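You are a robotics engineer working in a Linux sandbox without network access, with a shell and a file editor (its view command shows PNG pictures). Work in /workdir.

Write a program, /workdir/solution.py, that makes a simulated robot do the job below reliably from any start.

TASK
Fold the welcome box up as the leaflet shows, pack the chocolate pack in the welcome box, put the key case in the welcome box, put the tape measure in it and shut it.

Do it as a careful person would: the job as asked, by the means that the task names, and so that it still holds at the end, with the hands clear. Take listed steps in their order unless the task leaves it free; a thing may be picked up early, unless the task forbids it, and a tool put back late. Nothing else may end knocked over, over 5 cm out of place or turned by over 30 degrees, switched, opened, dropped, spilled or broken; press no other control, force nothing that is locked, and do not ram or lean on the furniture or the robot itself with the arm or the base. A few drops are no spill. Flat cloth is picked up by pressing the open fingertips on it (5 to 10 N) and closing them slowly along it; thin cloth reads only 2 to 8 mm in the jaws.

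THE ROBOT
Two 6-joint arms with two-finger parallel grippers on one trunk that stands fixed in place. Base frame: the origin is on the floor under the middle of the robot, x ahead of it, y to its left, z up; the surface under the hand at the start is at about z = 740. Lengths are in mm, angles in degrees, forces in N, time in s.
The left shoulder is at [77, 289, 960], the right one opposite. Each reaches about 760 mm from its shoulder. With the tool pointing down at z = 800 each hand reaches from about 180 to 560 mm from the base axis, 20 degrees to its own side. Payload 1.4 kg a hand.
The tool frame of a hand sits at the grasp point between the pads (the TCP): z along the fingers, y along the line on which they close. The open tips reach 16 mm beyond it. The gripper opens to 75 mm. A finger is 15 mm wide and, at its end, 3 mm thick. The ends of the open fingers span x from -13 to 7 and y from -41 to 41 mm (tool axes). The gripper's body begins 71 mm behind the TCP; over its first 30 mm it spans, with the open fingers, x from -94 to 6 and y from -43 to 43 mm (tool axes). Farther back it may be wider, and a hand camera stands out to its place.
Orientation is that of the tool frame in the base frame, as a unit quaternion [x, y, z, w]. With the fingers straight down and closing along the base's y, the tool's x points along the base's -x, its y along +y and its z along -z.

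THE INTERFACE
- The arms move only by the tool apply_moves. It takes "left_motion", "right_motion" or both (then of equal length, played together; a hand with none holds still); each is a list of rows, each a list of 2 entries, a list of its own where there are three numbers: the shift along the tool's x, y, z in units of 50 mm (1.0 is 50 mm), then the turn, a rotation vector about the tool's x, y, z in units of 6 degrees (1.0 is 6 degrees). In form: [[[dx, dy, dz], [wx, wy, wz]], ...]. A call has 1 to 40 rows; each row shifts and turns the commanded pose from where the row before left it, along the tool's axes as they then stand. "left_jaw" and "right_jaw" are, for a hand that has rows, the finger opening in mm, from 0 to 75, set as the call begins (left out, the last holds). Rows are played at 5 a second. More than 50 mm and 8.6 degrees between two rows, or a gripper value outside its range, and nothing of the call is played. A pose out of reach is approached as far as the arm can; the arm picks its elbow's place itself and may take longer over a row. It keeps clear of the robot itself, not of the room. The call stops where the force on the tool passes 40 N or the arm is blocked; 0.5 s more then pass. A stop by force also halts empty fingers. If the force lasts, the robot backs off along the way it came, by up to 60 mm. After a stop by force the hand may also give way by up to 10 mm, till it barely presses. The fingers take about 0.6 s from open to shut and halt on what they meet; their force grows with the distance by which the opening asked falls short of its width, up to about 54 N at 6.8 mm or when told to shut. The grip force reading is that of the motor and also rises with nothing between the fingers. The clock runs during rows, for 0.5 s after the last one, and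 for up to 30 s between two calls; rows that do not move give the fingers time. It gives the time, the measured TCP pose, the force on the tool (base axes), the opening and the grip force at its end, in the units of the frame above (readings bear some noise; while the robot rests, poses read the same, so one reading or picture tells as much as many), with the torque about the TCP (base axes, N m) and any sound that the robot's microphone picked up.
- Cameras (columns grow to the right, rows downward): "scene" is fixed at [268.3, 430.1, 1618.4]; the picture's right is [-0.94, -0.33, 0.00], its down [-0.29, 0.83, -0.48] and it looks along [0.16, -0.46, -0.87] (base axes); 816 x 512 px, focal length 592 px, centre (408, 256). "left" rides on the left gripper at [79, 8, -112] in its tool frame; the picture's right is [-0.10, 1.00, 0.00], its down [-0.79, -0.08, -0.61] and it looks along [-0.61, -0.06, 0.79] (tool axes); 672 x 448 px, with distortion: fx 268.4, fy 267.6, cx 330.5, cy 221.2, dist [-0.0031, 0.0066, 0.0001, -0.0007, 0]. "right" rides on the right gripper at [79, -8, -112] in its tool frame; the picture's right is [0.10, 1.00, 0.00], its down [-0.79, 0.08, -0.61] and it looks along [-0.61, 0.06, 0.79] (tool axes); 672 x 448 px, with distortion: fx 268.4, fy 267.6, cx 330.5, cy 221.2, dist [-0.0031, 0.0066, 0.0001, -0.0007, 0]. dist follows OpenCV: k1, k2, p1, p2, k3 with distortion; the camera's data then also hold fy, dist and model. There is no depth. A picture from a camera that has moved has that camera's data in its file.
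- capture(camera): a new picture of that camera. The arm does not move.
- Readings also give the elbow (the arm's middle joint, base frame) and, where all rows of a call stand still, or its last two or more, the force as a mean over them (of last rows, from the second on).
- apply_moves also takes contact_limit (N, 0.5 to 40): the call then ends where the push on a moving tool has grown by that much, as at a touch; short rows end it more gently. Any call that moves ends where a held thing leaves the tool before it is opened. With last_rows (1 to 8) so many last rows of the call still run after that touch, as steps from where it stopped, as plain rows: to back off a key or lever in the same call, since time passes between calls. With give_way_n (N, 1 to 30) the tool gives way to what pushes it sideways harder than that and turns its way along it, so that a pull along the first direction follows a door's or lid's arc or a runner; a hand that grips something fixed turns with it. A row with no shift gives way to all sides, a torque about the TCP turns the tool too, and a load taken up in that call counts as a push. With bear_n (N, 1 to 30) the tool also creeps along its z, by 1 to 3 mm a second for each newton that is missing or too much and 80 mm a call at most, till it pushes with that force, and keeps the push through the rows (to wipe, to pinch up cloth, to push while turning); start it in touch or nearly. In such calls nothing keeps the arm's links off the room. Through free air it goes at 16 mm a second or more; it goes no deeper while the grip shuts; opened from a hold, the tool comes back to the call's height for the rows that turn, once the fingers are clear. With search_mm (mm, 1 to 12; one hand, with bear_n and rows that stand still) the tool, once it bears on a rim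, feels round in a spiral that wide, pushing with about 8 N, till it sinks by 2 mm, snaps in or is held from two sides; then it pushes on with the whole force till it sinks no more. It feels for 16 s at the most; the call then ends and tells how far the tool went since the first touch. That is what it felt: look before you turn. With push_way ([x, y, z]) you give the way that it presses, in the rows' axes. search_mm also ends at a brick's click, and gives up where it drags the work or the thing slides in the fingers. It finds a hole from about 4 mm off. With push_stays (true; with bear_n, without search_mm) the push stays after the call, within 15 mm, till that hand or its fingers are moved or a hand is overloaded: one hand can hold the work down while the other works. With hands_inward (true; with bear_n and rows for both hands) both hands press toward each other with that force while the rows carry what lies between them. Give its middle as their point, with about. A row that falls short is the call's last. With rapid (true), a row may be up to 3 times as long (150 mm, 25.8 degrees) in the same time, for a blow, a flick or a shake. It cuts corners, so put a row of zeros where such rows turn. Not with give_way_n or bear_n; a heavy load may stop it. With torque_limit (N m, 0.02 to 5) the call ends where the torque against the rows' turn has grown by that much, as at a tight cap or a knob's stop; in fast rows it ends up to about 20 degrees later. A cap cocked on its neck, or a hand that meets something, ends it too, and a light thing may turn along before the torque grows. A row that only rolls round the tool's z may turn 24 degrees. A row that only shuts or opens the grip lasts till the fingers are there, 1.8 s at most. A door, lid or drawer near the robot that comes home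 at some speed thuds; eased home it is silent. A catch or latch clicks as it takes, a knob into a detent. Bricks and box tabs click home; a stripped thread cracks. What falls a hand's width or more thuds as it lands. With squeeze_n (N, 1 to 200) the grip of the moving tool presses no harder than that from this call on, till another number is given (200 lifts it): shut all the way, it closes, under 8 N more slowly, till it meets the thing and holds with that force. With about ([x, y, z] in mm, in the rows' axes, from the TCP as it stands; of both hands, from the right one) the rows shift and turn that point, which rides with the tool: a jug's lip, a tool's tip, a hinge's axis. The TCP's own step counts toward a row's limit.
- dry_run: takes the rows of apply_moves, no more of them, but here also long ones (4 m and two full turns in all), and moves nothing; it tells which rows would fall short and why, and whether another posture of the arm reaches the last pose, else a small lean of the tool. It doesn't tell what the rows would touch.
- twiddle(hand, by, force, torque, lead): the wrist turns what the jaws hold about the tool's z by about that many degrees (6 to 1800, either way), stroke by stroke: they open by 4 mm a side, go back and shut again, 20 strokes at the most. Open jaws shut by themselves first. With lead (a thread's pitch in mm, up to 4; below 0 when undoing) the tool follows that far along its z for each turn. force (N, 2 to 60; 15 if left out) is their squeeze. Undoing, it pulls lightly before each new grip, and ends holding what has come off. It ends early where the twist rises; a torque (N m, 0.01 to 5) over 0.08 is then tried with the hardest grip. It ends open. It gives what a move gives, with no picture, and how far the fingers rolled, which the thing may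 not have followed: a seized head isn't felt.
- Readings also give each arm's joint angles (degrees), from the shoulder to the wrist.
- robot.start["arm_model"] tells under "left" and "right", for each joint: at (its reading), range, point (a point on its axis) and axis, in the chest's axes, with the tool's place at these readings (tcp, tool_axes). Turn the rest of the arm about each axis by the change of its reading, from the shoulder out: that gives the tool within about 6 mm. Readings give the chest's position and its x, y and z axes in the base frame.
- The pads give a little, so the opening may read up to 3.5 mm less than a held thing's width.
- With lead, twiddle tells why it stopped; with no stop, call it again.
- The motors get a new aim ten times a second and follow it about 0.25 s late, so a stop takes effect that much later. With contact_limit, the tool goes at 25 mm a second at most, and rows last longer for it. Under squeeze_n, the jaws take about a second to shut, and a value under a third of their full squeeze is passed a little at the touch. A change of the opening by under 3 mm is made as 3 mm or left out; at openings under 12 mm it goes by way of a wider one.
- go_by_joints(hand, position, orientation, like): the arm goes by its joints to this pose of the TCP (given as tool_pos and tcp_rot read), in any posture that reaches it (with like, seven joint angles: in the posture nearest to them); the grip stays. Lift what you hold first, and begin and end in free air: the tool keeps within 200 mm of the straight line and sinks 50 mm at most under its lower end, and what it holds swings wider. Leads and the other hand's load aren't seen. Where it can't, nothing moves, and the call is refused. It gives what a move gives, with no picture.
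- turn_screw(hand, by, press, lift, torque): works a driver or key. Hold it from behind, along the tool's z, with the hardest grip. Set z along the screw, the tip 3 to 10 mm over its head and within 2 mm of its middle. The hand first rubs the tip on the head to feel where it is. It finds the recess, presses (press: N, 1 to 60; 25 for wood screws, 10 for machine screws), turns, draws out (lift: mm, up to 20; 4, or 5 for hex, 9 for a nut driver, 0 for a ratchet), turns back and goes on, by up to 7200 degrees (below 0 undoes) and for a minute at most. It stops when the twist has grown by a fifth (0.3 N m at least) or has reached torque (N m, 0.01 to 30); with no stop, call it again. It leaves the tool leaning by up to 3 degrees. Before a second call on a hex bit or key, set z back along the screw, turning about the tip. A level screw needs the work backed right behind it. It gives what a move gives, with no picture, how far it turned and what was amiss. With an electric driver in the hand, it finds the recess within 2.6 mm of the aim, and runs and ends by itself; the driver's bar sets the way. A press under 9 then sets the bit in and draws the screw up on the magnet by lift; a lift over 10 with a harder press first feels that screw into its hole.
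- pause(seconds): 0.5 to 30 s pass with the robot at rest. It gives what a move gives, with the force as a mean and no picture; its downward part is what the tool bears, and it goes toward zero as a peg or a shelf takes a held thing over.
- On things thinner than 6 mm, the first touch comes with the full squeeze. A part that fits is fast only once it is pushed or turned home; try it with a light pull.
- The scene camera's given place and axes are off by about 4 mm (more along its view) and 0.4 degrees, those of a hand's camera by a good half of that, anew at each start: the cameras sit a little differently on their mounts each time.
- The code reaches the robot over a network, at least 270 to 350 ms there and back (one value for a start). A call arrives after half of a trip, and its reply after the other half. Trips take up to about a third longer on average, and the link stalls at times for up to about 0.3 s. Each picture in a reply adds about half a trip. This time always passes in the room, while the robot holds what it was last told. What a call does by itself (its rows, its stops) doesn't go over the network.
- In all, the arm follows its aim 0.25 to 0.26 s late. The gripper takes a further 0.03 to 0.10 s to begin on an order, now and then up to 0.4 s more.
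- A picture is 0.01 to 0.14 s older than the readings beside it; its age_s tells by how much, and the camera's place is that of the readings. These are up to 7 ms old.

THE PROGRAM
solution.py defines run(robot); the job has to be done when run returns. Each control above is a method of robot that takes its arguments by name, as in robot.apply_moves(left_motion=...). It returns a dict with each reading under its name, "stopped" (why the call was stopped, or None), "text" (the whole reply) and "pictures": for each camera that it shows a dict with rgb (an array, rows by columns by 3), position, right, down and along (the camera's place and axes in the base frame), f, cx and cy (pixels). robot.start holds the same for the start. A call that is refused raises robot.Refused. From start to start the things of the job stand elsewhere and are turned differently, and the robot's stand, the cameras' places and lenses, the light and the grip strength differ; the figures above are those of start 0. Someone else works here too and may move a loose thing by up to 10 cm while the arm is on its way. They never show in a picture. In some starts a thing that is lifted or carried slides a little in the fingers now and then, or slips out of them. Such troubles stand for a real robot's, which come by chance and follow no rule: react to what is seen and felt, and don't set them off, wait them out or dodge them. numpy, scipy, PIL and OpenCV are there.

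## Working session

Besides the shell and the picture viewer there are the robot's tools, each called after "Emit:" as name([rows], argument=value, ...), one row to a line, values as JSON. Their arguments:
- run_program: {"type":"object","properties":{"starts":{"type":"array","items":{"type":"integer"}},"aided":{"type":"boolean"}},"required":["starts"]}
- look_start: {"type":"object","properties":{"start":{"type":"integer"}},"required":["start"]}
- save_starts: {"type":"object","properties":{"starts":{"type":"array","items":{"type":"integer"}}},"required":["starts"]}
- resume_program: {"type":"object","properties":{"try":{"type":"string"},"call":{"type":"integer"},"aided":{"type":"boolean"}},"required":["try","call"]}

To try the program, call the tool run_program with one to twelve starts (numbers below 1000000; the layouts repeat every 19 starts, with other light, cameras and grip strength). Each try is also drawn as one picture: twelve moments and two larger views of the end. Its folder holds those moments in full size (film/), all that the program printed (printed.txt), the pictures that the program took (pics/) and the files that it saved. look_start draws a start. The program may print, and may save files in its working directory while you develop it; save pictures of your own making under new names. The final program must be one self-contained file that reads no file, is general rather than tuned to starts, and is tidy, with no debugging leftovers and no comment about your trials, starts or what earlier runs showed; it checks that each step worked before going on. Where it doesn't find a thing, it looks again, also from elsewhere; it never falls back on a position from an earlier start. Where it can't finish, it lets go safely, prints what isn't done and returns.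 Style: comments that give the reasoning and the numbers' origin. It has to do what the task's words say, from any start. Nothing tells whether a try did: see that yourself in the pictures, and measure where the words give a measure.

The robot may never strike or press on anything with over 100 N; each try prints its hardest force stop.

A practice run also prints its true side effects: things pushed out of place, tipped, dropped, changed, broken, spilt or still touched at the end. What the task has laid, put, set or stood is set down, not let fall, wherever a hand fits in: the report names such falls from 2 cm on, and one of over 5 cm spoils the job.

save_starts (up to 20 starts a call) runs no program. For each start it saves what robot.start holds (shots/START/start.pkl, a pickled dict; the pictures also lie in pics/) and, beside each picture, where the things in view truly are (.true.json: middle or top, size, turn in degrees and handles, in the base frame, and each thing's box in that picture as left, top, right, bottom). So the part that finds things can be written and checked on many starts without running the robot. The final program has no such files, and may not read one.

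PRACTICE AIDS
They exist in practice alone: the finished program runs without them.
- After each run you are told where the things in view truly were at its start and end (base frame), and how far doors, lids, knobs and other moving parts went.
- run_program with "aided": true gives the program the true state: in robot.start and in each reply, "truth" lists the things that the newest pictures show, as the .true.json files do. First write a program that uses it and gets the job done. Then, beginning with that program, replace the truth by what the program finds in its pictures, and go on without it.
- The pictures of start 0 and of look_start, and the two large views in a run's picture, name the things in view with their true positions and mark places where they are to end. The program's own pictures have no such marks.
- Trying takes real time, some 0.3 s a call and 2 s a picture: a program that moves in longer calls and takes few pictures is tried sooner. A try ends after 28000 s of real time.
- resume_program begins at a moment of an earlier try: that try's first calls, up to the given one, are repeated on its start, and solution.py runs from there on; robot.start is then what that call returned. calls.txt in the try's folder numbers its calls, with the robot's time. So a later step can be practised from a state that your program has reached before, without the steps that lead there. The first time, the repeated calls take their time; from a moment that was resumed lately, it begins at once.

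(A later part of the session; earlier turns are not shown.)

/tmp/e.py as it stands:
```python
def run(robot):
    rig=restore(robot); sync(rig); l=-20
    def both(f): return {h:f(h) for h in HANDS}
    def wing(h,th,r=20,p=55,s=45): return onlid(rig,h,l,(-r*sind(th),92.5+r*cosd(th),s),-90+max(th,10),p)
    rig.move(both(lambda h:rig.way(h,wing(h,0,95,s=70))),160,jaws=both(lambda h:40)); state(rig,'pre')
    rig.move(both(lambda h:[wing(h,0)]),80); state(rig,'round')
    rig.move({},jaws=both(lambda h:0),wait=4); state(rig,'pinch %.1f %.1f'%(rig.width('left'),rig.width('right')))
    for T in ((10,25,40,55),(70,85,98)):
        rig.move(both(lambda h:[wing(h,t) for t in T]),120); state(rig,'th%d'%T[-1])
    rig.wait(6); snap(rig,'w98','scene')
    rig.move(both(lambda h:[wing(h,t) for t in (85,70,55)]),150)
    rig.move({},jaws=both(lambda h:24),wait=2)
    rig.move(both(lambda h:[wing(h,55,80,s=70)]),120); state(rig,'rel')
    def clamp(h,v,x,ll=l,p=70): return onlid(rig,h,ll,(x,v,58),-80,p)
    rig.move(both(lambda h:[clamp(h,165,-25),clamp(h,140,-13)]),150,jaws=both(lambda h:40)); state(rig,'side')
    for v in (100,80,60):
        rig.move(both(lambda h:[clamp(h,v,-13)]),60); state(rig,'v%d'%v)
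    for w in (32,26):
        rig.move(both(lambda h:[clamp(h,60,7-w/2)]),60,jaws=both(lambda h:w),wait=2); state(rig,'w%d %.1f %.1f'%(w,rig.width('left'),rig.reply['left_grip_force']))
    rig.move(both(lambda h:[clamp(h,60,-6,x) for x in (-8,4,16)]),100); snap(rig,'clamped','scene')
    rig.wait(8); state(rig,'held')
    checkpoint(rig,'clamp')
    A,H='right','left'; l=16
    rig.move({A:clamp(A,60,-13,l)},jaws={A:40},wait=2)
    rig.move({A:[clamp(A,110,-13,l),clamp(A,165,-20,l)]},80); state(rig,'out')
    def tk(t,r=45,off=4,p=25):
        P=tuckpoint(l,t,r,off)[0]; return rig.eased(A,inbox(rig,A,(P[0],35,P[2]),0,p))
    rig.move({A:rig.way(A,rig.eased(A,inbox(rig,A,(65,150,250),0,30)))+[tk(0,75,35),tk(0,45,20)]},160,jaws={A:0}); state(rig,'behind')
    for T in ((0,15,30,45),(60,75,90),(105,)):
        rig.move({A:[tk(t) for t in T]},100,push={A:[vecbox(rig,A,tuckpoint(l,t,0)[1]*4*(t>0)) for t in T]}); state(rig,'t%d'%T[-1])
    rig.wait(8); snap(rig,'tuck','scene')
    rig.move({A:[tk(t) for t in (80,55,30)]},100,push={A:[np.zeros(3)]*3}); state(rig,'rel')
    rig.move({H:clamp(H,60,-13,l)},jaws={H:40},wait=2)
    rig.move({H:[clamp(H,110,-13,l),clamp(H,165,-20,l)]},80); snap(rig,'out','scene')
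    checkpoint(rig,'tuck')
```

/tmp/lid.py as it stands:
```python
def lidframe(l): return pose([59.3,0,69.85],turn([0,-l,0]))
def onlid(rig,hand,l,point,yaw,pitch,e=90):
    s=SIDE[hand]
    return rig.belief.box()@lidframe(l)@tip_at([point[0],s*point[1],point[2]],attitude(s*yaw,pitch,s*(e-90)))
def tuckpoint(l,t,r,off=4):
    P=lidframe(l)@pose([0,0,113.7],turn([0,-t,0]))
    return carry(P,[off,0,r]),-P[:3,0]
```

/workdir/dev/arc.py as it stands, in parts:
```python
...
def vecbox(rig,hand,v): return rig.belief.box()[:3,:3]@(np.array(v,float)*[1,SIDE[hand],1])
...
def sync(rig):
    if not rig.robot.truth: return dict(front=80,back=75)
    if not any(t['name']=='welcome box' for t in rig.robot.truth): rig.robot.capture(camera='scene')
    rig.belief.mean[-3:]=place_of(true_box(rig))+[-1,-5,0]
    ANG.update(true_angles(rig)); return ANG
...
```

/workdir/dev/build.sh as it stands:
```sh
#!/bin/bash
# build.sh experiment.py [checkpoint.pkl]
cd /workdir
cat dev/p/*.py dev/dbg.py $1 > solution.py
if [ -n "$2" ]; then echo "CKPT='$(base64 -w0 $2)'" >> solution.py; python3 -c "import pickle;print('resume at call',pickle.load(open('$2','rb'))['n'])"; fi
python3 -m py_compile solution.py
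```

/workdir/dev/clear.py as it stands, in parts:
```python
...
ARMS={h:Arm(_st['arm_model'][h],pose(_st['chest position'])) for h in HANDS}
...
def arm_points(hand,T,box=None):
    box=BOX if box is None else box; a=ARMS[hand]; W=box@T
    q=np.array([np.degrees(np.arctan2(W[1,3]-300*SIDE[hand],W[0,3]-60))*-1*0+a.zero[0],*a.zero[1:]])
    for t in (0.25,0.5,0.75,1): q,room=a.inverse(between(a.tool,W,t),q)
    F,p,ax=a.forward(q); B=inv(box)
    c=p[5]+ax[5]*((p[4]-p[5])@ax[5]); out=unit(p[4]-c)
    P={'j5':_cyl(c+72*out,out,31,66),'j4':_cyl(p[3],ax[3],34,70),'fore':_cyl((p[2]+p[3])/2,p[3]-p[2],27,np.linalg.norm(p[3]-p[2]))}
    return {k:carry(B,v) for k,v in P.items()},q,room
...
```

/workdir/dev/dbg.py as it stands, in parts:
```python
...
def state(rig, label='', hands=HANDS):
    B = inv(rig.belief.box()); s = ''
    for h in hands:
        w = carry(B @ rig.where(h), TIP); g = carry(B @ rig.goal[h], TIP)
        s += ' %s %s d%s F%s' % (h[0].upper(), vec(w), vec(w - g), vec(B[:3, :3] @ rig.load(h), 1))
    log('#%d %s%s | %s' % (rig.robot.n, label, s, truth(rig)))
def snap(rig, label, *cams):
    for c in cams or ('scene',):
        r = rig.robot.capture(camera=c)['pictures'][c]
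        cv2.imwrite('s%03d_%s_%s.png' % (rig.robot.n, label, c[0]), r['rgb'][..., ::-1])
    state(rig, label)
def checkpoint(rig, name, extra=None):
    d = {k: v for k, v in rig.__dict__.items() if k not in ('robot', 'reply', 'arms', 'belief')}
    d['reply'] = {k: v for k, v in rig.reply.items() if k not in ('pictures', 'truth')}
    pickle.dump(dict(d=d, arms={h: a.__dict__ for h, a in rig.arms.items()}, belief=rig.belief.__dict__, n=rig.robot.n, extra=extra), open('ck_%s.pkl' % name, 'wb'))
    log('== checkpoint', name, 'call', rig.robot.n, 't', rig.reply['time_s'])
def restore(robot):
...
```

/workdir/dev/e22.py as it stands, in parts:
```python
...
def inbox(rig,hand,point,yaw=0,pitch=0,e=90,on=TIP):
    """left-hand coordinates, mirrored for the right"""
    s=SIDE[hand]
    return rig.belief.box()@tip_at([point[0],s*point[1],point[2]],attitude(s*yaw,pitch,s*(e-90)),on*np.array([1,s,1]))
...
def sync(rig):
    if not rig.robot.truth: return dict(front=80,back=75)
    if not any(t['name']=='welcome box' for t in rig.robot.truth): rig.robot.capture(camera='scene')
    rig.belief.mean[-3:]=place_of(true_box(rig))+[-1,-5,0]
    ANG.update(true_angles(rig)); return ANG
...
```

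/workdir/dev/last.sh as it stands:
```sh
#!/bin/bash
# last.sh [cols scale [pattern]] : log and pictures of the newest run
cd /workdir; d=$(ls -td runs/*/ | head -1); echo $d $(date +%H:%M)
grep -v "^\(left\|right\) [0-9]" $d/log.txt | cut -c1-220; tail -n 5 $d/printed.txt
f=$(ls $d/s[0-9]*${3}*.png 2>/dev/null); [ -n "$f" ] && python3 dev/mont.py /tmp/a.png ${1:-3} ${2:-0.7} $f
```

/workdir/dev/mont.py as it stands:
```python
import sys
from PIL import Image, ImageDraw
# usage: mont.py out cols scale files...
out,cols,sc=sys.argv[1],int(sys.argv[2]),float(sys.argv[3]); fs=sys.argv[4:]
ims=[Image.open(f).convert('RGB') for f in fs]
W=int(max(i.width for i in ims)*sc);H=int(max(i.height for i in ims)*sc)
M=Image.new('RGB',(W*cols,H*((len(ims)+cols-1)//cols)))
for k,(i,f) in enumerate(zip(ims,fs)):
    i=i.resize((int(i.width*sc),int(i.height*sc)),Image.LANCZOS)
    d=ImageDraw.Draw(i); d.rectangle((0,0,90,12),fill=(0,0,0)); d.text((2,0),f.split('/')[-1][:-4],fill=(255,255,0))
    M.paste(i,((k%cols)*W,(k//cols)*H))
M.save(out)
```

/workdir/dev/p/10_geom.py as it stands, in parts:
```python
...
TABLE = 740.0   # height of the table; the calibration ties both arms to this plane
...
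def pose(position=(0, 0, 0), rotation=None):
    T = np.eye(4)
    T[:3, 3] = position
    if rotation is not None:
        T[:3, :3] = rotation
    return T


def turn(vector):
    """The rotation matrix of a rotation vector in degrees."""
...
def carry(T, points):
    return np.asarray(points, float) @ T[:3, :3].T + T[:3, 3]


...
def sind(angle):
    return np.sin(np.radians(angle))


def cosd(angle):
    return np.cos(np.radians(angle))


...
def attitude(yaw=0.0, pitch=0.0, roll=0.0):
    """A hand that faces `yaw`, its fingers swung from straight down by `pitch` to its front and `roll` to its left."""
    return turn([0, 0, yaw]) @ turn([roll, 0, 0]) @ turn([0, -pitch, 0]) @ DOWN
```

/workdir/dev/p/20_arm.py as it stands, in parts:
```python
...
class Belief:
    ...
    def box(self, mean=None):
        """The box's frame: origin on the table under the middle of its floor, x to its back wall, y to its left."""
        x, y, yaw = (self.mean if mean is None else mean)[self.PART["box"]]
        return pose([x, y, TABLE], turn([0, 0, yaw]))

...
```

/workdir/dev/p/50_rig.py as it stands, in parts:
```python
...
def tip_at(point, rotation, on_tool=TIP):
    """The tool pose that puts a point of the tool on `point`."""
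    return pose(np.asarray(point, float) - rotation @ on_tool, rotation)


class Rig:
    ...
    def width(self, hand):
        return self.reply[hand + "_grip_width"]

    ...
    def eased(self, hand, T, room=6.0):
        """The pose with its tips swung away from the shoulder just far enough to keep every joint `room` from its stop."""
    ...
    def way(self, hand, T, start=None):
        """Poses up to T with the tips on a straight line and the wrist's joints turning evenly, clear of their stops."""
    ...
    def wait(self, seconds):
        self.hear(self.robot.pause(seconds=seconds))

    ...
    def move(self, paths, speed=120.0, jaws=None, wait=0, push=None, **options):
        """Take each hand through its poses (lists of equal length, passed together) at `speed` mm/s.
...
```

```bash
cd /workdir && cat > /tmp/c1.py <<'E'
import sys; sys.path.insert(0,'/workdir/dev')
from clear import *
exec(open('/tmp/lid.py').read())
for bx in (360,400):
 for l in (-28,0,20):
  print('x',bx,'lid',l)
  for yaw in (-90,-75,-60,0,10):
    s=''
    for p in (40,55,70,80,90):
        rooms=[]
        for pt in ([(0,185,65),(0,112,45),(-10,60,58)] if yaw<-10 else [(-20,92,45)]):
            T=lidframe(l)@tip_at(pt,attitude(yaw,p))
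            _,q,room=arm_points('left',T,pose([bx,0,TABLE])); a=ARMS['left']; m=np.minimum(q-a.limits[:,0],a.limits[:,1]-q)
            rooms.append('%d(j%d)'%(room,m.argmin()))
        s+=' | p%d '%p+' '.join(rooms)
    print('  yaw',yaw,s)
E
python3 /tmp/c1.py
```

```text
x 360 lid -28
  yaw -90  | p40 -10(j3) 2(j3) 3(j3) | p55 -7(j3) 12(j3) 21(j3) | p70 -9(j3) 16(j4) 15(j4) | p80 -18(j3) 7(j4) 7(j4) | p90 -47(j3) -1(j4) 6(j4)
  yaw -75  | p40 8(j3) 20(j3) 21(j3) | p55 20(j3) 35(j4) 36(j4) | p70 22(j4) 24(j4) 27(j4) | p80 13(j4) 17(j4) 23(j4) | p90 6(j4) 14(j4) 22(j4)
  yaw -60  | p40 22(j3) 33(j3) 33(j3) | p55 42(j3) 45(j4) 48(j4) | p70 32(j4) 37(j4) 42(j4) | p80 26(j4) 34(j4) 41(j4) | p90 21(j4) 32(j4) 32(j3)
  yaw 0  | p40 36(j3) | p55 57(j3) | p70 53(j2) | p80 44(j2) | p90 35(j2)
  yaw 10  | p40 30(j3) | p55 49(j3) | p70 54(j4) | p80 46(j4) | p90 39(j4)
x 360 lid 0
  yaw -90  | p40 34(j5) 48(j5) 52(j4) | p55 25(j5) 34(j4) 36(j4) | p70 9(j5) 18(j4) 21(j4) | p80 -14(j5) 8(j4) 12(j4) | p90 -61(j5) -1(j4) 2(j3)
  yaw -75  | p40 51(j4) 55(j4) 58(j4) | p55 35(j4) 41(j4) 46(j4) | p70 19(j4) 27(j4) 34(j4) | p80 9(j4) 19(j4) 28(j4) | p90 -2(j3) -8(j3) -6(j3)
  yaw -60  | p40 53(j2) 53(j2) 57(j2) | p55 41(j2) 39(j2) 41(j2) | p70 30(j4) 27(j2) 28(j2) | p80 22(j4) 14(j3) 14(j3) | p90 -11(j3) -17(j3) -13(j3)
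  yaw 0  | p40 51(j2) | p55 37(j2) | p70 25(j2) | p80 12(j3) | p90 -19(j3)
  yaw 10  | p40 55(j2) | p55 43(j2) | p70 32(j4) | p80 25(j4) | p90 -13(j3)
x 360 lid 20
  yaw -90  | p40 35(j5) 44(j2) 45(j2) | p55 25(j5) 38(j4) 39(j2) | p70 4(j5) 20(j4) 27(j4) | p80 -28(j5) 9(j4) 16(j4) | p90 -42(j5) -5(j3) -5(j3)
  yaw -75  | p40 34(j2) 35(j2) 38(j2) | p55 29(j2) 28(j2) 28(j2) | p70 16(j4) 23(j2) 22(j2) | p80 6(j4) 2(j3) -1(j3) | p90 -85(j3) -38(j3) -31(j3)
  yaw -60  | p40 26(j2) 29(j2) 33(j2) | p55 17(j2) 19(j2) 21(j2) | p70 12(j2) 1(j3) 2(j3) | p80 -23(j3) -26(j3) -24(j3) | p90 -62(j3) -51(j3) -46(j3)
  yaw 0  | p40 30(j2) | p55 20(j2) | p70 -23(j3) | p80 -51(j3) | p90 -69(j3)
  yaw 10  | p40 34(j2) | p55 26(j2) | p70 -16(j3) | p80 -52(j3) | p90 -73(j3)
x 400 lid -28
  yaw -90  | p40 -99(j3) -99(j3) -99(j3) | p55 -99(j3) 0(j3) 7(j3) | p70 -23(j3) 11(j3) 15(j4) | p80 -31(j3) 7(j4) 7(j4) | p90 -64(j3) -1(j4) 5(j4)
  yaw -75  | p40 -4(j3) 9(j3) 8(j3) | p55 12(j3) 32(j3) 36(j4) | p70 22(j4) 23(j4) 26(j4) | p80 13(j4) 17(j4) 22(j4) | p90 6(j4) 14(j4) 21(j4)
  yaw -60  | p40 14(j3) 25(j3) 24(j3) | p55 36(j3) 45(j4) 47(j4) | p70 32(j4) 37(j4) 41(j4) | p80 26(j4) 33(j4) 39(j4) | p90 22(j4) 32(j4) 38(j3)
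  yaw 0  | p40 31(j3) | p55 54(j3) | p70 62(j2) | p80 51(j2) | p90 42(j2)
  yaw 10  | p40 25(j3) | p55 47(j3) | p70 56(j4) | p80 49(j4) | p90 42(j4)
x 400 lid 0
  yaw -90  | p40 32(j3) 44(j3) 47(j3) | p55 25(j5) 34(j4) 36(j4) | p70 11(j5) 18(j4) 21(j4) | p80 -11(j5) 8(j4) 12(j4) | p90 -61(j5) -1(j4) 6(j4)
  yaw -75  | p40 48(j3) 54(j4) 57(j4) | p55 35(j4) 40(j4) 44(j4) | p70 19(j4) 26(j4) 33(j4) | p80 10(j4) 19(j4) 26(j4) | p90 3(j4) 0(j3) 1(j3)
  yaw -60  | p40 57(j4) 62(j4) 66(j4) | p55 43(j4) 49(j2) 50(j2) | p70 30(j4) 37(j2) 38(j2) | p80 23(j4) 21(j3) 20(j3) | p90 -4(j3) -8(j3) -5(j3)
  yaw 0  | p40 58(j2) | p55 43(j2) | p70 31(j2) | p80 14(j3) | p90 -13(j3)
  yaw 10  | p40 60(j4) | p55 47(j4) | p70 36(j4) | p80 24(j3) | p90 -8(j3)
x 400 lid 20
  yaw -90  | p40 34(j5) 47(j5) 54(j2) | p55 25(j5) 37(j4) 43(j4) | p70 7(j5) 20(j4) 25(j4) | p80 -23(j5) 9(j4) 15(j4) | p90 -42(j5) -1(j4) 1(j3)
  yaw -75  | p40 43(j2) 44(j2) 46(j2) | p55 35(j4) 37(j2) 37(j2) | p70 17(j4) 28(j4) 31(j3) | p80 7(j4) 9(j3) 6(j3) | p90 -65(j3) -29(j3) -23(j3)
  yaw -60  | p40 35(j2) 38(j2) 41(j2) | p55 26(j2) 28(j2) 29(j2) | p70 20(j3) 8(j3) 9(j3) | p80 -14(j3) -16(j3) -14(j3) | p90 -50(j3) -40(j3) -36(j3)
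  yaw 0  | p40 36(j2) | p55 25(j3) | p70 -17(j3) | p80 -42(j3) | p90 -59(j3)
  yaw 10  | p40 40(j2) | p55 31(j2) | p70 -11(j3) | p80 -41(j3) | p90 -61(j3)
```

```bash
cd /workdir && python3 - <<'E'
s=open('/tmp/e.py').read()
s=s.replace("r=20,p=55,s=45): return onlid(rig,h,l,(-r*sind(th),92.5+r*cosd(th),s),-90+max(th,10),p)","r=20,p=62,s=45): return onlid(rig,h,l,(-r*sind(th),92.5+r*cosd(th),s),-90+max(th,22),p)")
s=s.replace("rig.way(h,wing(h,0,95,s=70))),160,jaws=both(lambda h:40))","rig.way(h,wing(h,8,90,s=70))),160,jaws=both(lambda h:50))").replace("[wing(h,0)]),80)","[wing(h,8)]),80)").replace("((10,25,40,55)","((25,40,55)")
s=s.replace("    def clamp(h,v,x,ll=l,p=70): return onlid(rig,h,ll,(x,v,58),-80,p)\n","""    def clamp(h,D,w,gap,ll=l,p=68):
        a=np.interp(ll,[-20,10],[20,2]); c=gap-w/2
        return onlid(rig,h,ll,(D*sind(a)+c*cosd(a),92.5-D*cosd(a)+c*sind(a),58),a-90,p)
""")
s=s.replace("[clamp(h,165,-25),clamp(h,140,-13)]),150,jaws=both(lambda h:40)","[clamp(h,-70,40,0),clamp(h,-50,40,8)]),150,jaws=both(lambda h:40)")
s=s.replace("for v in (100,80,60):\n        rig.move(both(lambda h:[clamp(h,v,-13)]),60)","for v in (-10,12,32):\n        rig.move(both(lambda h:[clamp(h,v,40,8 if v<0 else 5)]),60)")
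s=s.replace("[clamp(h,60,7-w/2)]","[clamp(h,32,w,2)]").replace("clamp(h,60,-6,x)","clamp(h,32,26,2,x)")
s=s.replace("clamp(A,60,-13,l)","clamp(A,32,40,5,l)").replace("[clamp(A,110,-13,l),clamp(A,165,-20,l)]","[clamp(A,-15,40,5,l),clamp(A,-60,40,0,l,60)]")
s=s.replace("clamp(H,60,-13,l)","clamp(H,32,40,5,l)").replace("[clamp(H,110,-13,l),clamp(H,165,-20,l)]","[clamp(H,-15,40,5,l),clamp(H,-60,40,0,l,60)]")
open('/tmp/e.py','w').write(s)
E
cat dev/arc.py /tmp/lid.py /tmp/e.py > dev/e22.py; dev/build.sh dev/e22.py runs/045_start2/ck_packed.pkl && python3 dev/dry.py
```

```text
resume at call 333
dry ok; tight joints: {}
```

Emit:
resume_program(try="045_start2", call=333, aided=true)

```text
start 2: the program ran to its end; ended at 722 s after 31 calls; force stops 0; side effects: none; picture: runs/046_start2/film.png
truly, at the start (base frame, mm): welcome box middle [370.0, 42.0, 741.0], turned -98.0 degrees; chocolate pack middle [313.0, -299.0, 748.0], turned 97.0 degrees; welcome box inside top [373.0, 42.0, 743.0], turned -98.0 degrees; key case middle [379.0, 376.0, 748.0], turned -167.0 degrees; tape measure middle [575.0, 325.0, 748.0], turned -155.0 degrees; welcome box left wall top middle [394.0, 216.0, 741.0], turned to 0.0 degrees (shut 90.0, open 0.0); welcome box left inner wall middle [399.0, 253.0, 741.0], turned to 0.0 degrees (shut 90.0, open 0.0); welcome box left outer wall middle [389.0, 179.0, 741.0], turned to -0.0 degrees (shut 90.0, open 0.0); welcome box left front ear middle [296.0, 180.0, 741.0], turned to -0.0 degrees (shut 90.0, open 0.0); welcome box left back ear middle [478.0, 155.0, 741.0], turned to 0.0 degrees (shut 90.0, open 0.0); welcome box right front ear middle [261.0, -70.0, 741.0], turned to -0.0 degrees (shut 90.0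, open 0.0); welcome box right outer wall middle [350.0, -95.0, 741.0], turned to -0.0 degrees (shut 90.0, open 0.0); welcome box right wall top middle [345.0, -132.0, 741.0], turned to 0.0 degrees (shut 90.0, open 0.0); welcome box right inner wall middle [340.0, -169.0, 741.0], turned to 0.0 degrees (shut 90.0, open 0.0); welcome box front wall middle [277.0, 55.0, 741.0], turned to 0.0 degrees (shut 90.0, open 0.0); welcome box left lid wing middle [570.0, 133.0, 741.0], turned to 0.0 degrees (shut 90.0, open 0.0)
truly, at the end (base frame, mm): welcome box middle [450.0, 68.0, 741.0], turned -96.0 degrees; chocolate pack middle [317.0, -369.0, 748.0], turned 97.0 degrees; welcome box inside top [454.0, 68.0, 743.0], turned -96.0 degrees; key case middle [439.0, 63.0, 751.0], turned 88.0 degrees; tape measure middle [436.0, 63.0, 767.0], turned 179.0 degrees; welcome box left wall top middle [459.0, 168.0, 811.0], turned to 89.9 degrees (shut 90.0, open 0.0); welcome box left front ear middle [427.0, 171.0, 775.0], turned to 89.5 degrees (shut 90.0, open 0.0); welcome box left inner wall middle [459.0, 164.0, 777.0], turned to 89.5 degrees (shut 90.0, open 0.0); welcome box left outer wall middle [460.0, 172.0, 776.0], turned to 89.6 degrees (shut 90.0, open 0.0); welcome box left lid wing middle [516.0, 164.0, 873.0], turned to 69.3 degrees (shut 90.0, open 0.0); welcome box front wall middle [391.0, 74.0, 776.0], turned to 89.5 degrees (shut 90.0, open 0.0); welcome box right lid wing middle [498.0, -42.0, 872.0], turned to 58.6 degrees (shut 90.0, open 0.0); welcome box right wall top middle [440.0, -31.0, 811.0], turned to 82.9 degrees (shut 90.0, open 0.0); welcome box lid middle [529.0, 61.0, 864.0], turned to -19.3 degrees (shut 90.0, open 0.0); welcome box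 tuck flap middle [560.0, 58.0, 947.0], turned to -1.3 degrees (shut 90.0, open 0.0); welcome box back wall middle [509.0, 63.0, 776.0], turned to 89.2 degrees (shut 90.0, open 0.0)
truly, parts that move: welcome box left wall top turns from 90 (shut) to 0 (open) degrees: 0 at the start, 0 to 90 on the way, 89.9 at the end; welcome box left inner wall turns from 90 (shut) to 0 (open) degrees: 0 at the start, 0 to 89.5 on the way, 89.5 at the end; welcome box left outer wall turns from 90 (shut) to 0 (open) degrees: -0 at the start, -0 to 89.6 on the way, 89.6 at the end; welcome box left front ear turns from 90 (shut) to 0 (open) degrees: -0 at the start, -0 to 89.5 on the way, 89.5 at the end; welcome box left back ear turns from 90 (shut) to 0 (open) degrees: 0 at the start, 0 to 89.5 on the way, 89.5 at the end; welcome box right front ear turns from 90 (shut) to 0 (open) degrees: -0 at the start, -0 to 89.5 on the way, 89.5 at the end; welcome box right outer wall turns from 90 (shut) to 0 (open) degrees: -0 at the start, -0 to 89.6 on the way, 89.6 at the end; welcome box right wall top turns from 90 (shut) to 0 (open) degrees: 0 at the start, 0 to 83 on the way, 82.9 at the end
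```

```bash
cd /workdir && dev/last.sh 2 0.8 | sed 's/ \(Lfe\|Lbe\|Rfe\|Rbe\|Lo\|Ro\|Lt\|Rt\|Li\|Ri\)=[0-9]*//g'
```

```text
runs/046_start2/ 23:13
#334 pre L (72,180,140) d(1,-1,0) F(-0.2,0.8,0.7) R (72,-184,139) d(0,-2,-1) F(0.0,0.5,0.0) | Lw=1 box 400,10,741 y11 t0
#335 round L (71,112,112) d(-1,-1,-2) F(-0.1,0.4,0.1) R (71,-114,113) d(-1,-1,-0) F(0.1,0.3,0.2) | lid=-20 Lw=1 box 400,10,741 y11 t0
#336 pinch 2.2 2.0 L (70,110,112) d(-2,-2,-1) F(-0.1,0.8,-0.2) R (70,-112,114) d(-2,1,1) F(0.3,0.5,-1.4) | lid=-20 Lw=22 Rw=21 box 401,10,742 y11 t0
#337 th55 L (57,104,116) d(-3,0,-2) F(0.9,-0.5,-1.2) R (57,-104,117) d(-2,0,-1) F(1.3,0.8,-2.2) | lid=-20 Lw=54 Rw=55 box 397,9,742 y12 t0
#338 th98 L (55,89,116) d(-1,-1,-2) F(-1.1,0.3,2.8) R (55,-90,118) d(-1,0,-1) F(-0.1,-0.1,-0.2) | lid=-20 Lw=97 Rw=98 box 399,8,742 y12 t0
#340 w98 L (55,89,117) d(-1,-1,-2) F(-1.1,0.3,2.9) R (55,-89,118) d(-1,0,-1) F(-0.2,-0.2,-0.1) | lid=-20 Lw=97 Rw=98 box 399,8,742 y12 t0
#343 rel L (21,138,157) d(0,0,-1) F(-0.2,0.3,0.5) R (20,-140,157) d(-2,-1,-1) F(1.3,1.2,-2.2) | Lw=55 Rw=56 box 398,7,741 y12 t0
#344 side L (55,136,134) d(3,0,0) F(0.6,-0.9,-0.1) R (54,-139,134) d(1,-4,-1) F(0.3,1.4,-0.6) | Lw=55 Rw=56 box 398,7,741 y12 t0
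#345 v-10 L (70,102,125) d(4,4,-4) F(0.1,-2.2,-0.7) R (66,-105,125) d(1,-8,-5) F(0.2,2.3,-0.8) | lid=-18 Lw=88 Rw=87 box 399,7,741 y12 t0
#346 v12 L (71,80,124) d(1,4,-4) F(0.3,-1.6,-0.2) R (69,-85,122) d(0,-9,-6) F(0.1,2.5,-0.3) | lid=-21 Lw=109 Rw=105 box 422,25,741 y2 t0
#347 v32 L (74,59,122) d(-2,2,-3) F(0.6,-1.0,-0.0) R (80,-66,122) d(3,-8,-4) F(-0.6,1.5,0.8) | B=89 lid=-21 Lw=134 Rw=98 box 441,57,742 y-5 t0
#348 w32 31.9 0.0 L (76,58,125) d(-1,0,-0) F(0.4,-0.5,-0.2) R (78,-64,122) d(1,-6,-3) F(-0.3,1.3,0.2) | F=90 B=89 lid=-20 Lw=69 Rw=87 box 449,66,741 y-7 t0
#349 w26 26.0 0.2 L (80,59,125) d(0,0,0) F(0.2,-0.2,-0.0) R (80,-64,122) d(0,-5,-3) F(0.2,1.2,0.5) | F=90 B=89 lid=-20 Lw=69 Rw=85 box 449,67,741 y-6 t0
#351 clamped L (34,61,123) d(0,1,-0) F(0.1,-0.3,0.3) R (33,-62,121) d(-1,-2,-2) F(0.3,0.6,0.2) | F=90 lid=-19 Lw=69 Rw=59 box 449,68,741 y-6 t0
#352 held L (34,61,123) d(1,1,0) F(0.2,-0.7,-0.1) R (33,-62,121) d(-1,-2,-2) F(0.4,0.6,0.2) | F=90 lid=-19 Lw=69 Rw=59 box 449,68,741 y-6 t0
== checkpoint clamp call 352 t 692.9
#354 out L (34,61,123) d(1,1,0) F(0.2,-0.6,-0.0) R (23,-154,119) d(1,-2,-0) F(0.9,1.0,-0.9) | F=90 B=89 lid=-19 Lw=69 Rw=59 box 450,68,741 y-6 t0
#355 behind L (34,61,123) d(1,1,0) F(0.2,-0.8,-0.2) R (35,-36,224) d(0,-1,-4) F(-0.5,0.0,1.1) | F=90 B=89 lid=-19 Lw=69 Rw=59 box 450,68,741 y-6 t0
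#356 t45 L (34,61,123) d(0,1,0) F(0.2,-0.6,-0.0) R (-31,-44,187) d(-22,-9,-18) F(-0.4,0.3,1.1) | F=90 B=89 lid=-19 Lw=69 Rw=59 box 450,68,741 y-6 t0
#357 t90 L (34,61,123) d(0,1,0) F(0.2,-0.6,-0.0) R (-20,-42,157) d(-3,-7,-13) F(-0.4,0.1,1.0) | F=90 B=89 lid=-19 Lw=69 Rw=59 box 450,68,741 y-6 t0
#358 t105 L (34,61,123) d(0,1,0) F(0.2,-0.6,-0.0) R (-10,-40,150) d(2,-5,-10) F(-0.2,-0.0,1.0) | F=90 B=89 lid=-19 Lw=69 Rw=59 box 450,68,741 y-6 t0
#360 tuck L (34,61,123) d(0,1,0) F(0.1,-0.6,0.0) R (-10,-40,150) d(3,-5,-10) F(-0.2,-0.0,0.7) | F=90 B=89 lid=-19 Lw=69 Rw=59 box 450,68,741 y-6 t0
#361 rel L (34,61,123) d(0,1,0) F(0.1,-0.6,0.0) R (-1,-36,215) d(1,-1,2) F(0.3,0.3,-0.6) | F=90 B=89 lid=-19 Lw=69 Rw=59 box 450,68,741 y-6 t0
#364 out L (24,150,120) d(1,-1,1) F(-0.6,1.0,0.6) R (-1,-36,215) d(1,-1,2) F(0.3,0.3,-0.7) | F=90 lid=-19 tuck=-1 Lw=69 Rw=59 box 450,68,741 y-6 t0
== checkpoint tuck call 364 t 721.2
```

```bash
cd /workdir && python3 - <<'E'
s=open('/tmp/e.py').read()
a=s.index("    def wing("); b=s.index("    checkpoint(rig,'clamp')")
s=s[:a]+'''    def wing(h,th,ll,r=20,p=58,s=45): return onlid(rig,h,ll,(-r*sind(th),92.5+r*cosd(th),s),-90+max(th,24),p)
    rig.move(both(lambda h:rig.way(h,wing(h,8,l,90,s=70))),160,jaws=both(lambda h:50))
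    rig.move(both(lambda h:[wing(h,8,l)]),80)
    rig.move({},jaws=both(lambda h:0),wait=4); state(rig,'pinch %.1f %.1f'%(rig.width('left'),rig.width('right')))
    rig.move(both(lambda h:[wing(h,t,l) for t in (25,40,55,70,85,98)]),140,push=both(lambda h:[0,0,-2])); state(rig,'th')
    rig.move(both(lambda h:[wing(h,98,x) for x in (-8,4,16)]),80,push=both(lambda h:[0,0,-3])); state(rig,'up')
    rig.wait(7); state(rig,'held')
    l=6
    rig.move(both(lambda h:[wing(h,t,l) for t in (85,70,55)]),150,push=both(lambda h:np.zeros(3)))
    rig.move({},jaws=both(lambda h:24),wait=2)
    rig.move(both(lambda h:[wing(h,55,l,80,s=70)]),120); snap(rig,'rel','scene'); l=sync(rig).get('lid',3)
    checkpoint(rig,'ph1')
    def clamp(h,D,w,gap,ll=l,a=-10,p=57):
        c=gap-w/2
        return onlid(rig,h,ll,(D*sind(a)+c*cosd(a),92.5-D*cosd(a)+c*sind(a),64),a-90,p)
    rig.move(both(lambda h:[clamp(h,-70,46,0,a=10),clamp(h,-45,46,12)]),150,jaws=both(lambda h:46)); state(rig,'side')
    for v,a in ((-10,-10),(12,-10),(32,-2)):
        rig.move(both(lambda h:[clamp(h,v,46,12 if v<20 else 8,a=a)]),60); state(rig,'v%d'%v)
    for w in (36,28,22):
        rig.move(both(lambda h:[clamp(h,32,w,2,a=0)]),60,jaws=both(lambda h:w),wait=2); state(rig,'w%d %.1f %.1f'%(w,rig.width('left'),rig.reply['left_grip_force']))
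    rig.move(both(lambda h:[clamp(h,32,22,2,16,0)]),100); snap(rig,'clamped','scene')
    rig.wait(8); state(rig,'held')
'''+s[b:]
s=s.replace("[clamp(A,-15,40,5,l),clamp(A,-60,40,0,l,60)]","[clamp(A,-15,40,5,l,0),clamp(A,-60,40,0,l,0)]").replace("[clamp(H,-15,40,5,l),clamp(H,-60,40,0,l,60)]","[clamp(H,-15,40,5,l,0),clamp(H,-60,40,0,l,0)]").replace("clamp(A,32,40,5,l)","clamp(A,32,40,5,l,0)").replace("clamp(H,32,40,5,l)","clamp(H,32,40,5,l,0)")
s=s.replace("inbox(rig,A,(P[0],35,P[2]),0,p)","inbox(rig,A,(P[0],10,P[2]),0,p,80)")
open('/tmp/e.py','w').write(s)
E
cat dev/arc.py /tmp/lid.py /tmp/e.py > dev/e22.py; dev/build.sh dev/e22.py runs/045_start2/ck_packed.pkl && python3 dev/dry.py
```

```text
resume at call 333
dry ok; tight joints: {(342, 'right', 5): 2.3}
```

Emit:
resume_program(try="045_start2", call=333, aided=true)

```text
start 2: the program ran to its end; ended at 726 s after 32 calls; force stops 0; side effects: welcome box flap is still touched; picture: runs/047_start2/film.png
truly, at the start (base frame, mm): welcome box middle [370.0, 42.0, 741.0], turned -98.0 degrees; chocolate pack middle [313.0, -299.0, 748.0], turned 97.0 degrees; welcome box inside top [373.0, 42.0, 743.0], turned -98.0 degrees; key case middle [379.0, 376.0, 748.0], turned -167.0 degrees; tape measure middle [575.0, 325.0, 748.0], turned -155.0 degrees; welcome box left wall top middle [394.0, 216.0, 741.0], turned to 0.0 degrees (shut 90.0, open 0.0); welcome box left inner wall middle [399.0, 253.0, 741.0], turned to 0.0 degrees (shut 90.0, open 0.0); welcome box left outer wall middle [389.0, 179.0, 741.0], turned to -0.0 degrees (shut 90.0, open 0.0); welcome box left front ear middle [296.0, 180.0, 741.0], turned to -0.0 degrees (shut 90.0, open 0.0); welcome box left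 back ear middle [478.0, 155.0, 741.0], turned to 0.0 degrees (shut 90.0, open 0.0); welcome box right front ear middle [261.0, -70.0, 741.0], turned to -0.0 degrees (shut 90.0, open 0.0); welcome box right outer wall middle [350.0, -95.0, 741.0], turned to -0.0 degrees (shut 90.0, open 0.0); welcome box right wall top middle [345.0, -132.0, 741.0], turned to 0.0 degrees (shut 90.0, open 0.0); welcome box right inner wall middle [340.0, -169.0, 741.0], turned to 0.0 degrees (shut 90.0, open 0.0); welcome box front wall middle [277.0, 55.0, 741.0], turned to 0.0 degrees (shut 90.0, open 0.0); welcome box left lid wing middle [570.0, 133.0, 741.0], turned to 0.0 degrees (shut 90.0, open 0.0)
truly, at the end (base frame, mm): welcome box middle [370.0, -4.0, 741.0], turned -95.0 degrees; chocolate pack middle [317.0, -369.0, 748.0], turned 97.0 degrees; welcome box inside top [374.0, -4.0, 743.0], turned -95.0 degrees; key case middle [363.0, -6.0, 751.0], turned 85.0 degrees; tape measure middle [363.0, -3.0, 767.0], turned 175.0 degrees; welcome box tuck flap middle [389.0, -5.0, 951.0], turned to 2.5 degrees (shut 90.0, open 0.0); welcome box left lid wing middle [396.0, 86.0, 860.0], turned to 91.3 degrees (shut 90.0, open 0.0); welcome box left wall top middle [379.0, 96.0, 811.0], turned to 89.9 degrees (shut 90.0, open 0.0); welcome box lid middle [413.0, -8.0, 866.0], turned to 13.7 degrees (shut 90.0, open 0.0); welcome box left outer wall middle [379.0, 99.0, 776.0], turned to 89.6 degrees (shut 90.0, open 0.0); welcome box left inner wall middle [378.0, 92.0, 777.0], turned to 89.5 degrees (shut 90.0, open 0.0); welcome box right lid wing middle [380.0, -98.0, 860.0], turned to 88.5 degrees (shut 90.0, open 0.0); welcome box right wall top middle [361.0, -104.0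, 811.0], turned to 82.9 degrees (shut 90.0, open 0.0); welcome box back wall middle [428.0, -9.0, 776.0], turned to 91.1 degrees (shut 90.0, open 0.0); welcome box front wall middle [311.0, 2.0, 776.0], turned to 89.5 degrees (shut 90.0, open 0.0); welcome box right inner wall middle [361.0, -100.0, 777.0], turned to 96.5 degrees (shut 90.0, open 0.0)
truly, parts that move: welcome box left wall top turns from 90 (shut) to 0 (open) degrees: 0 at the start, 0 to 90 on the way, 89.9 at the end; welcome box left inner wall turns from 90 (shut) to 0 (open) degrees: 0 at the start, 0 to 89.5 on the way, 89.5 at the end; welcome box left outer wall turns from 90 (shut) to 0 (open) degrees: -0 at the start, -0 to 89.6 on the way, 89.6 at the end; welcome box left front ear turns from 90 (shut) to 0 (open) degrees: -0 at the start, -0 to -0 on the way, -0 at the end; welcome box left back ear turns from 90 (shut) to 0 (open) degrees: 0 at the start, 0 to 0 on the way, 0 at the end; welcome box right front ear turns from 90 (shut) to 0 (open) degrees: -0 at the start, -0 to -0 on the way, -0 at the end; welcome box right outer wall turns from 90 (shut) to 0 (open) degrees: -0 at the start, -0 to 89.6 on the way, 89.6 at the end; welcome box right wall top turns from 90 (shut) to 0 (open) degrees: 0 at the start, 0 to 83 on the way, 82.9 at the end
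```

```bash
cd /workdir && cat > dev/lid.sh <<'E'
#!/bin/bash
/workdir/dev/last.sh "$@" | sed 's/ \(Lfe\|Lbe\|Rfe\|Rbe\|Lo\|Ro\|Lt\|Rt\|Li\|Ri\)=[0-9]*//g; s/ [FB]=\(88\|89\|90\)//g'
E
chmod +x dev/lid.sh; dev/lid.sh 2 0.8
```

```text
runs/047_start2/ 23:19
#336 pinch 2.2 2.0 L (70,110,113) d(-3,-3,-0) F(0.4,0.1,-1.3) R (70,-111,114) d(-3,1,1) F(0.3,0.2,-1.1) | lid=-20 Lw=23 Rw=24 box 402,9,742 y12 t0
#337 th L (54,90,117) d(-2,0,-2) F(-1.0,0.0,1.9) R (55,-90,116) d(-1,0,-3) F(-0.3,-0.1,-2.1) | lid=-21 Lw=96 Rw=99 box 399,8,741 y13 t0
#338 up L (27,90,106) d(-1,1,-2) F(-0.1,-0.2,-1.7) R (25,-89,104) d(-2,1,-4) F(-0.5,-0.5,-2.9) | B=91 lid=14 Lw=96 Rw=98 box 398,8,741 y12 t0
#339 held L (26,90,106) d(-1,0,-2) F(0.2,-0.1,-1.9) R (26,-89,103) d(-2,0,-4) F(-1.6,-0.6,-2.3) | B=91 lid=14 Lw=96 Rw=98 box 398,8,741 y12 t0
#343 rel L (-12,140,133) d(1,1,0) F(-5.7,3.4,4.4) R (-15,-140,131) d(-2,-2,-2) F(7.2,3.9,-5.0) | lid=2 Lw=54 Rw=56 box 399,8,741 y12 t0
== checkpoint ph1 call 343 t 673.8
#344 side L (53,138,133) d(0,0,-1) F(-0.2,0.6,0.6) R (53,-140,132) d(-1,-1,-1) F(-0.6,0.2,0.3) | lid=2 tuck=-1 Lw=54 Rw=56 box 399,8,741 y12 t0
#345 v-10 L (50,106,132) d(2,2,-1) F(-0.1,-0.7,0.0) R (47,-108,131) d(0,-4,-2) F(-0.6,0.9,-0.1) | lid=2 tuck=-1 Lw=66 Rw=63 box 399,8,741 y12 t0
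#346 v12 L (42,88,128) d(-1,5,-5) F(-0.1,-1.3,-0.0) R (43,-89,131) d(-1,-7,-3) F(-0.1,1.9,-0.7) | lid=1 tuck=-1 Lw=96 Rw=92 box 399,7,741 y12 t0
#347 v32 L (39,67,129) d(-1,6,-5) F(0.1,-2.1,-0.7) R (40,-69,129) d(-1,-8,-4) F(0.3,1.9,0.2) | lid=-1 Lw=122 Rw=121 box 400,7,742 y12 t0
#348 w36 36.1 0.7 L (40,66,129) d(-1,6,-4) F(0.1,-1.8,-0.4) R (40,-68,128) d(0,-8,-5) F(-0.0,1.9,-0.1) | lid=1 Lw=131 Rw=129 box 399,6,741 y12 t0
#349 w28 26.3 0.9 L (43,65,129) d(-2,5,-4) F(0.2,-0.9,1.0) R (43,-68,129) d(-1,-8,-5) F(0.7,2.1,-0.1) | B=91 lid=1 Lw=141 Rw=140 box 397,5,741 y12 t0
#350 w22 20.2 1.0 L (46,65,129) d(-2,4,-4) F(0.4,-1.3,0.1) R (46,-68,129) d(-2,-8,-5) F(0.6,1.9,0.3) | B=91 Lw=149 Rw=147 box 396,5,742 y12 t0
#352 clamped L (33,64,127) d(0,4,-2) F(0.4,-1.8,-1.1) R (34,-68,127) d(1,-7,-2) F(0.8,2.6,-1.2) | lid=12 Lw=150 Rw=149 box 396,5,742 y12 t0
#353 held L (33,64,126) d(0,4,-3) F(0.6,-2.1,-1.5) R (34,-68,126) d(1,-7,-3) F(0.7,2.5,-1.2) | lid=12 Lw=150 Rw=149 box 396,5,742 y12 t0
== checkpoint clamp call 353 t 696.9
#355 out L (33,64,126) d(0,3,-2) F(0.5,-1.8,-1.2) R (22,-154,125) d(0,-1,-1) F(0.8,0.6,-0.3) | lid=12 Lw=150 Rw=89 box 396,4,742 y12 t0
#356 behind L (33,64,127) d(0,3,-2) F(0.5,-1.8,-1.3) R (34,-13,226) d(-1,-3,-2) F(0.2,0.5,0.0) | B=91 lid=12 Lw=150 Rw=89 box 397,4,742 y12 t0
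#357 t45 L (28,61,126) d(-5,0,-3) F(0.5,0.3,0.6) R (-12,-16,204) d(-2,-6,-1) F(-1.6,1.1,-4.0) | B=91 lid=21 tuck=2 Lw=154 Rw=89 box 388,0,743 y0 t2
#358 t90 L (28,62,125) d(-5,2,-4) F(0.2,0.3,0.5) R (-2,-16,174) d(14,-6,3) F(-1.0,1.1,-3.7) | B=91 lid=22 tuck=4 Lw=154 Rw=89 box 380,1,742 y-3 t0
#359 t105 L (28,62,125) d(-5,2,-4) F(0.0,0.7,1.2) R (5,-15,164) d(18,-5,5) F(-1.0,0.6,-2.8) | B=91 lid=22 tuck=4 Lw=153 Rw=89 box 379,0,741 y-4 t0
#361 tuck L (28,62,125) d(-5,2,-4) F(0.1,0.6,1.1) R (5,-15,164) d(17,-5,5) F(-1.1,0.6,-2.8) | B=91 lid=22 tuck=4 Lw=153 Rw=89 box 379,0,741 y-4 t0
#362 rel L (29,61,127) d(-4,0,-2) F(0.1,0.5,0.1) R (0,-11,215) d(2,-1,2) F(-0.4,0.0,-0.1) | B=91 lid=14 tuck=2 Lw=150 Rw=88 box 370,-3,742 y-5 t0
#365 out L (21,153,126) d(-1,1,-0) F(-0.0,0.2,0.5) R (0,-10,215) d(2,0,1) F(-0.4,-0.0,0.0) | B=91 lid=14 tuck=2 Lw=91 Rw=88 box 370,-4,741 y-5 t0
== checkpoint tuck call 365 t 724.9
```

```bash
cd /workdir && cat > /tmp/e.py <<'E'
def run(robot):
    rig=restore(robot); A,H='left','right'
    rig.move({H:[rig.eased(H,inbox(rig,H,(-30,60,230),0,30)),inbox(rig,H,(-90,160,170),-40,30)]},150); l=sync(rig)['lid']
    def fw(z): return inbox(rig,H,(-59.3,45,z),-90,25)
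    def tp(ll,t,v=62,r=30,p=45):
        return rig.belief.box()@lidframe(ll)@pose([0,0,113.7],turn([0,-t,0]))@tip_at([0,v,r],attitude(-90,p))
    rig.move({H:rig.way(H,fw(100))+[fw(50)],A:rig.way(A,tp(l,2,125,75))+[tp(l,2)]},140,jaws={H:30,A:50})
    rig.move({},jaws={H:0,A:0},wait=4); state(rig,'pinch %.1f %.1f'%(rig.width('left'),rig.width('right')))
    for S in (((12,20),(10,40),(8,60)),((5,80),(3,100))):
        rig.move({A:[tp(*s) for s in S]},100); state(rig,str(S[-1]))
    rig.wait(8); snap(rig,'tuck','scene')
    rig.move({A:[tp(6,80),tp(8,62)]},140); rig.move({},jaws={A:30,H:24},wait=2)
    rig.move({A:tp(8,62,125,75),H:fw(110)},120); state(rig,'rel'); sync(rig)
    checkpoint(rig,'t60')
    def tk(ll,t,p,r=45,off=4):
        P=tuckpoint(ll,t,r,off)[0]; return inbox(rig,A,(P[0],-15,P[2]),-15,p)
    def fo(ll,t,F): return vecbox(rig,A,tuckpoint(ll,t,0)[1]*F)
    def back(u,v,z): return inbox(rig,H,(u,v,z),-115,40)
    rig.move({H:rig.way(H,back(70,190,110)),A:rig.way(A,rig.eased(A,tk(8,60,30,off=45)))},160,jaws={A:0,H:0}); state(rig,'above')
    S=((8,60,30,0),(20,64,30,1),(33,67,30,1.2),(45,70,35,1.5))
    rig.move({A:[tk(*s[:3]) for s in S]},70,push={A:[fo(s[0],s[1],s[3]) for s in S]}); state(rig,str(S[-1]))
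    rig.move({H:[back(80,120,70),back(78,25,55),back(64,20,55)]},120); state(rig,'stop')
    for S in (((46,80,42,2),(47,92,50,3)),((48,108,58,4),),((56,108,60,4),),((62,108,62,4),),((68,106,62,4),)):
        rig.move({A:[tk(*s[:3]) for s in S]},50,push={A:[fo(s[0],s[1],s[3]) for s in S],H:vecbox(rig,H,(-2,0,0))}); state(rig,str(S[-1]))
    snap(rig,'entry','scene',A)
    rig.move({},push={A:np.zeros(3),H:np.zeros(3)})
    rig.move({A:[inbox(rig,A,(-85,-15,100),-15,55)],H:back(80,25,70)},80); state(rig,'rel')
    checkpoint(rig,'entry')
    def top(ll,off=4):
        P=carry(lidframe(ll),[off,0,100]); return inbox(rig,A,(P[0],0,P[2]),-15,20)
    rig.move({A:[inbox(rig,A,(-90,0,160),-15,30),top(55,15)],H:back(80,170,110)},140)
    rig.move({A:[top(70),top(80),top(90)]},60); state(rig,'down')
    rig.move({},push={A:[0,0,-10]}); state(rig,'press'); rig.wait(10)
    rig.move({},push={A:np.zeros(3)}); rig.move({A:top(90,60)},60); state(rig,'off'); rig.wait(10); snap(rig,'end','scene',A)
E
cat dev/arc.py /tmp/lid.py /tmp/e.py > dev/e23.py; dev/build.sh dev/e23.py runs/047_start2/ck_tuck.pkl && sed -i 's/    if not rig.robot.truth: return dict(front=80,back=75)/    if not rig.robot.truth: return dict(front=80,back=75,lid=12)/' dev/arc.py && cat dev/arc.py /tmp/lid.py /tmp/e.py > dev/e23.py; dev/build.sh dev/e23.py runs/047_start2/ck_tuck.pkl; python3 dev/dry.py
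```

```text
resume at call 365
resume at call 365
GIVEUP the left hand cannot reach [392.  77. 927.] (joints [ 44.  26. 160. -92. 101. -88.]) [(991, 'rig.move({A:[tp(*s) for s in S]},100); state(rig,str(S[-1]))')]
dry ok; tight joints: {}
```

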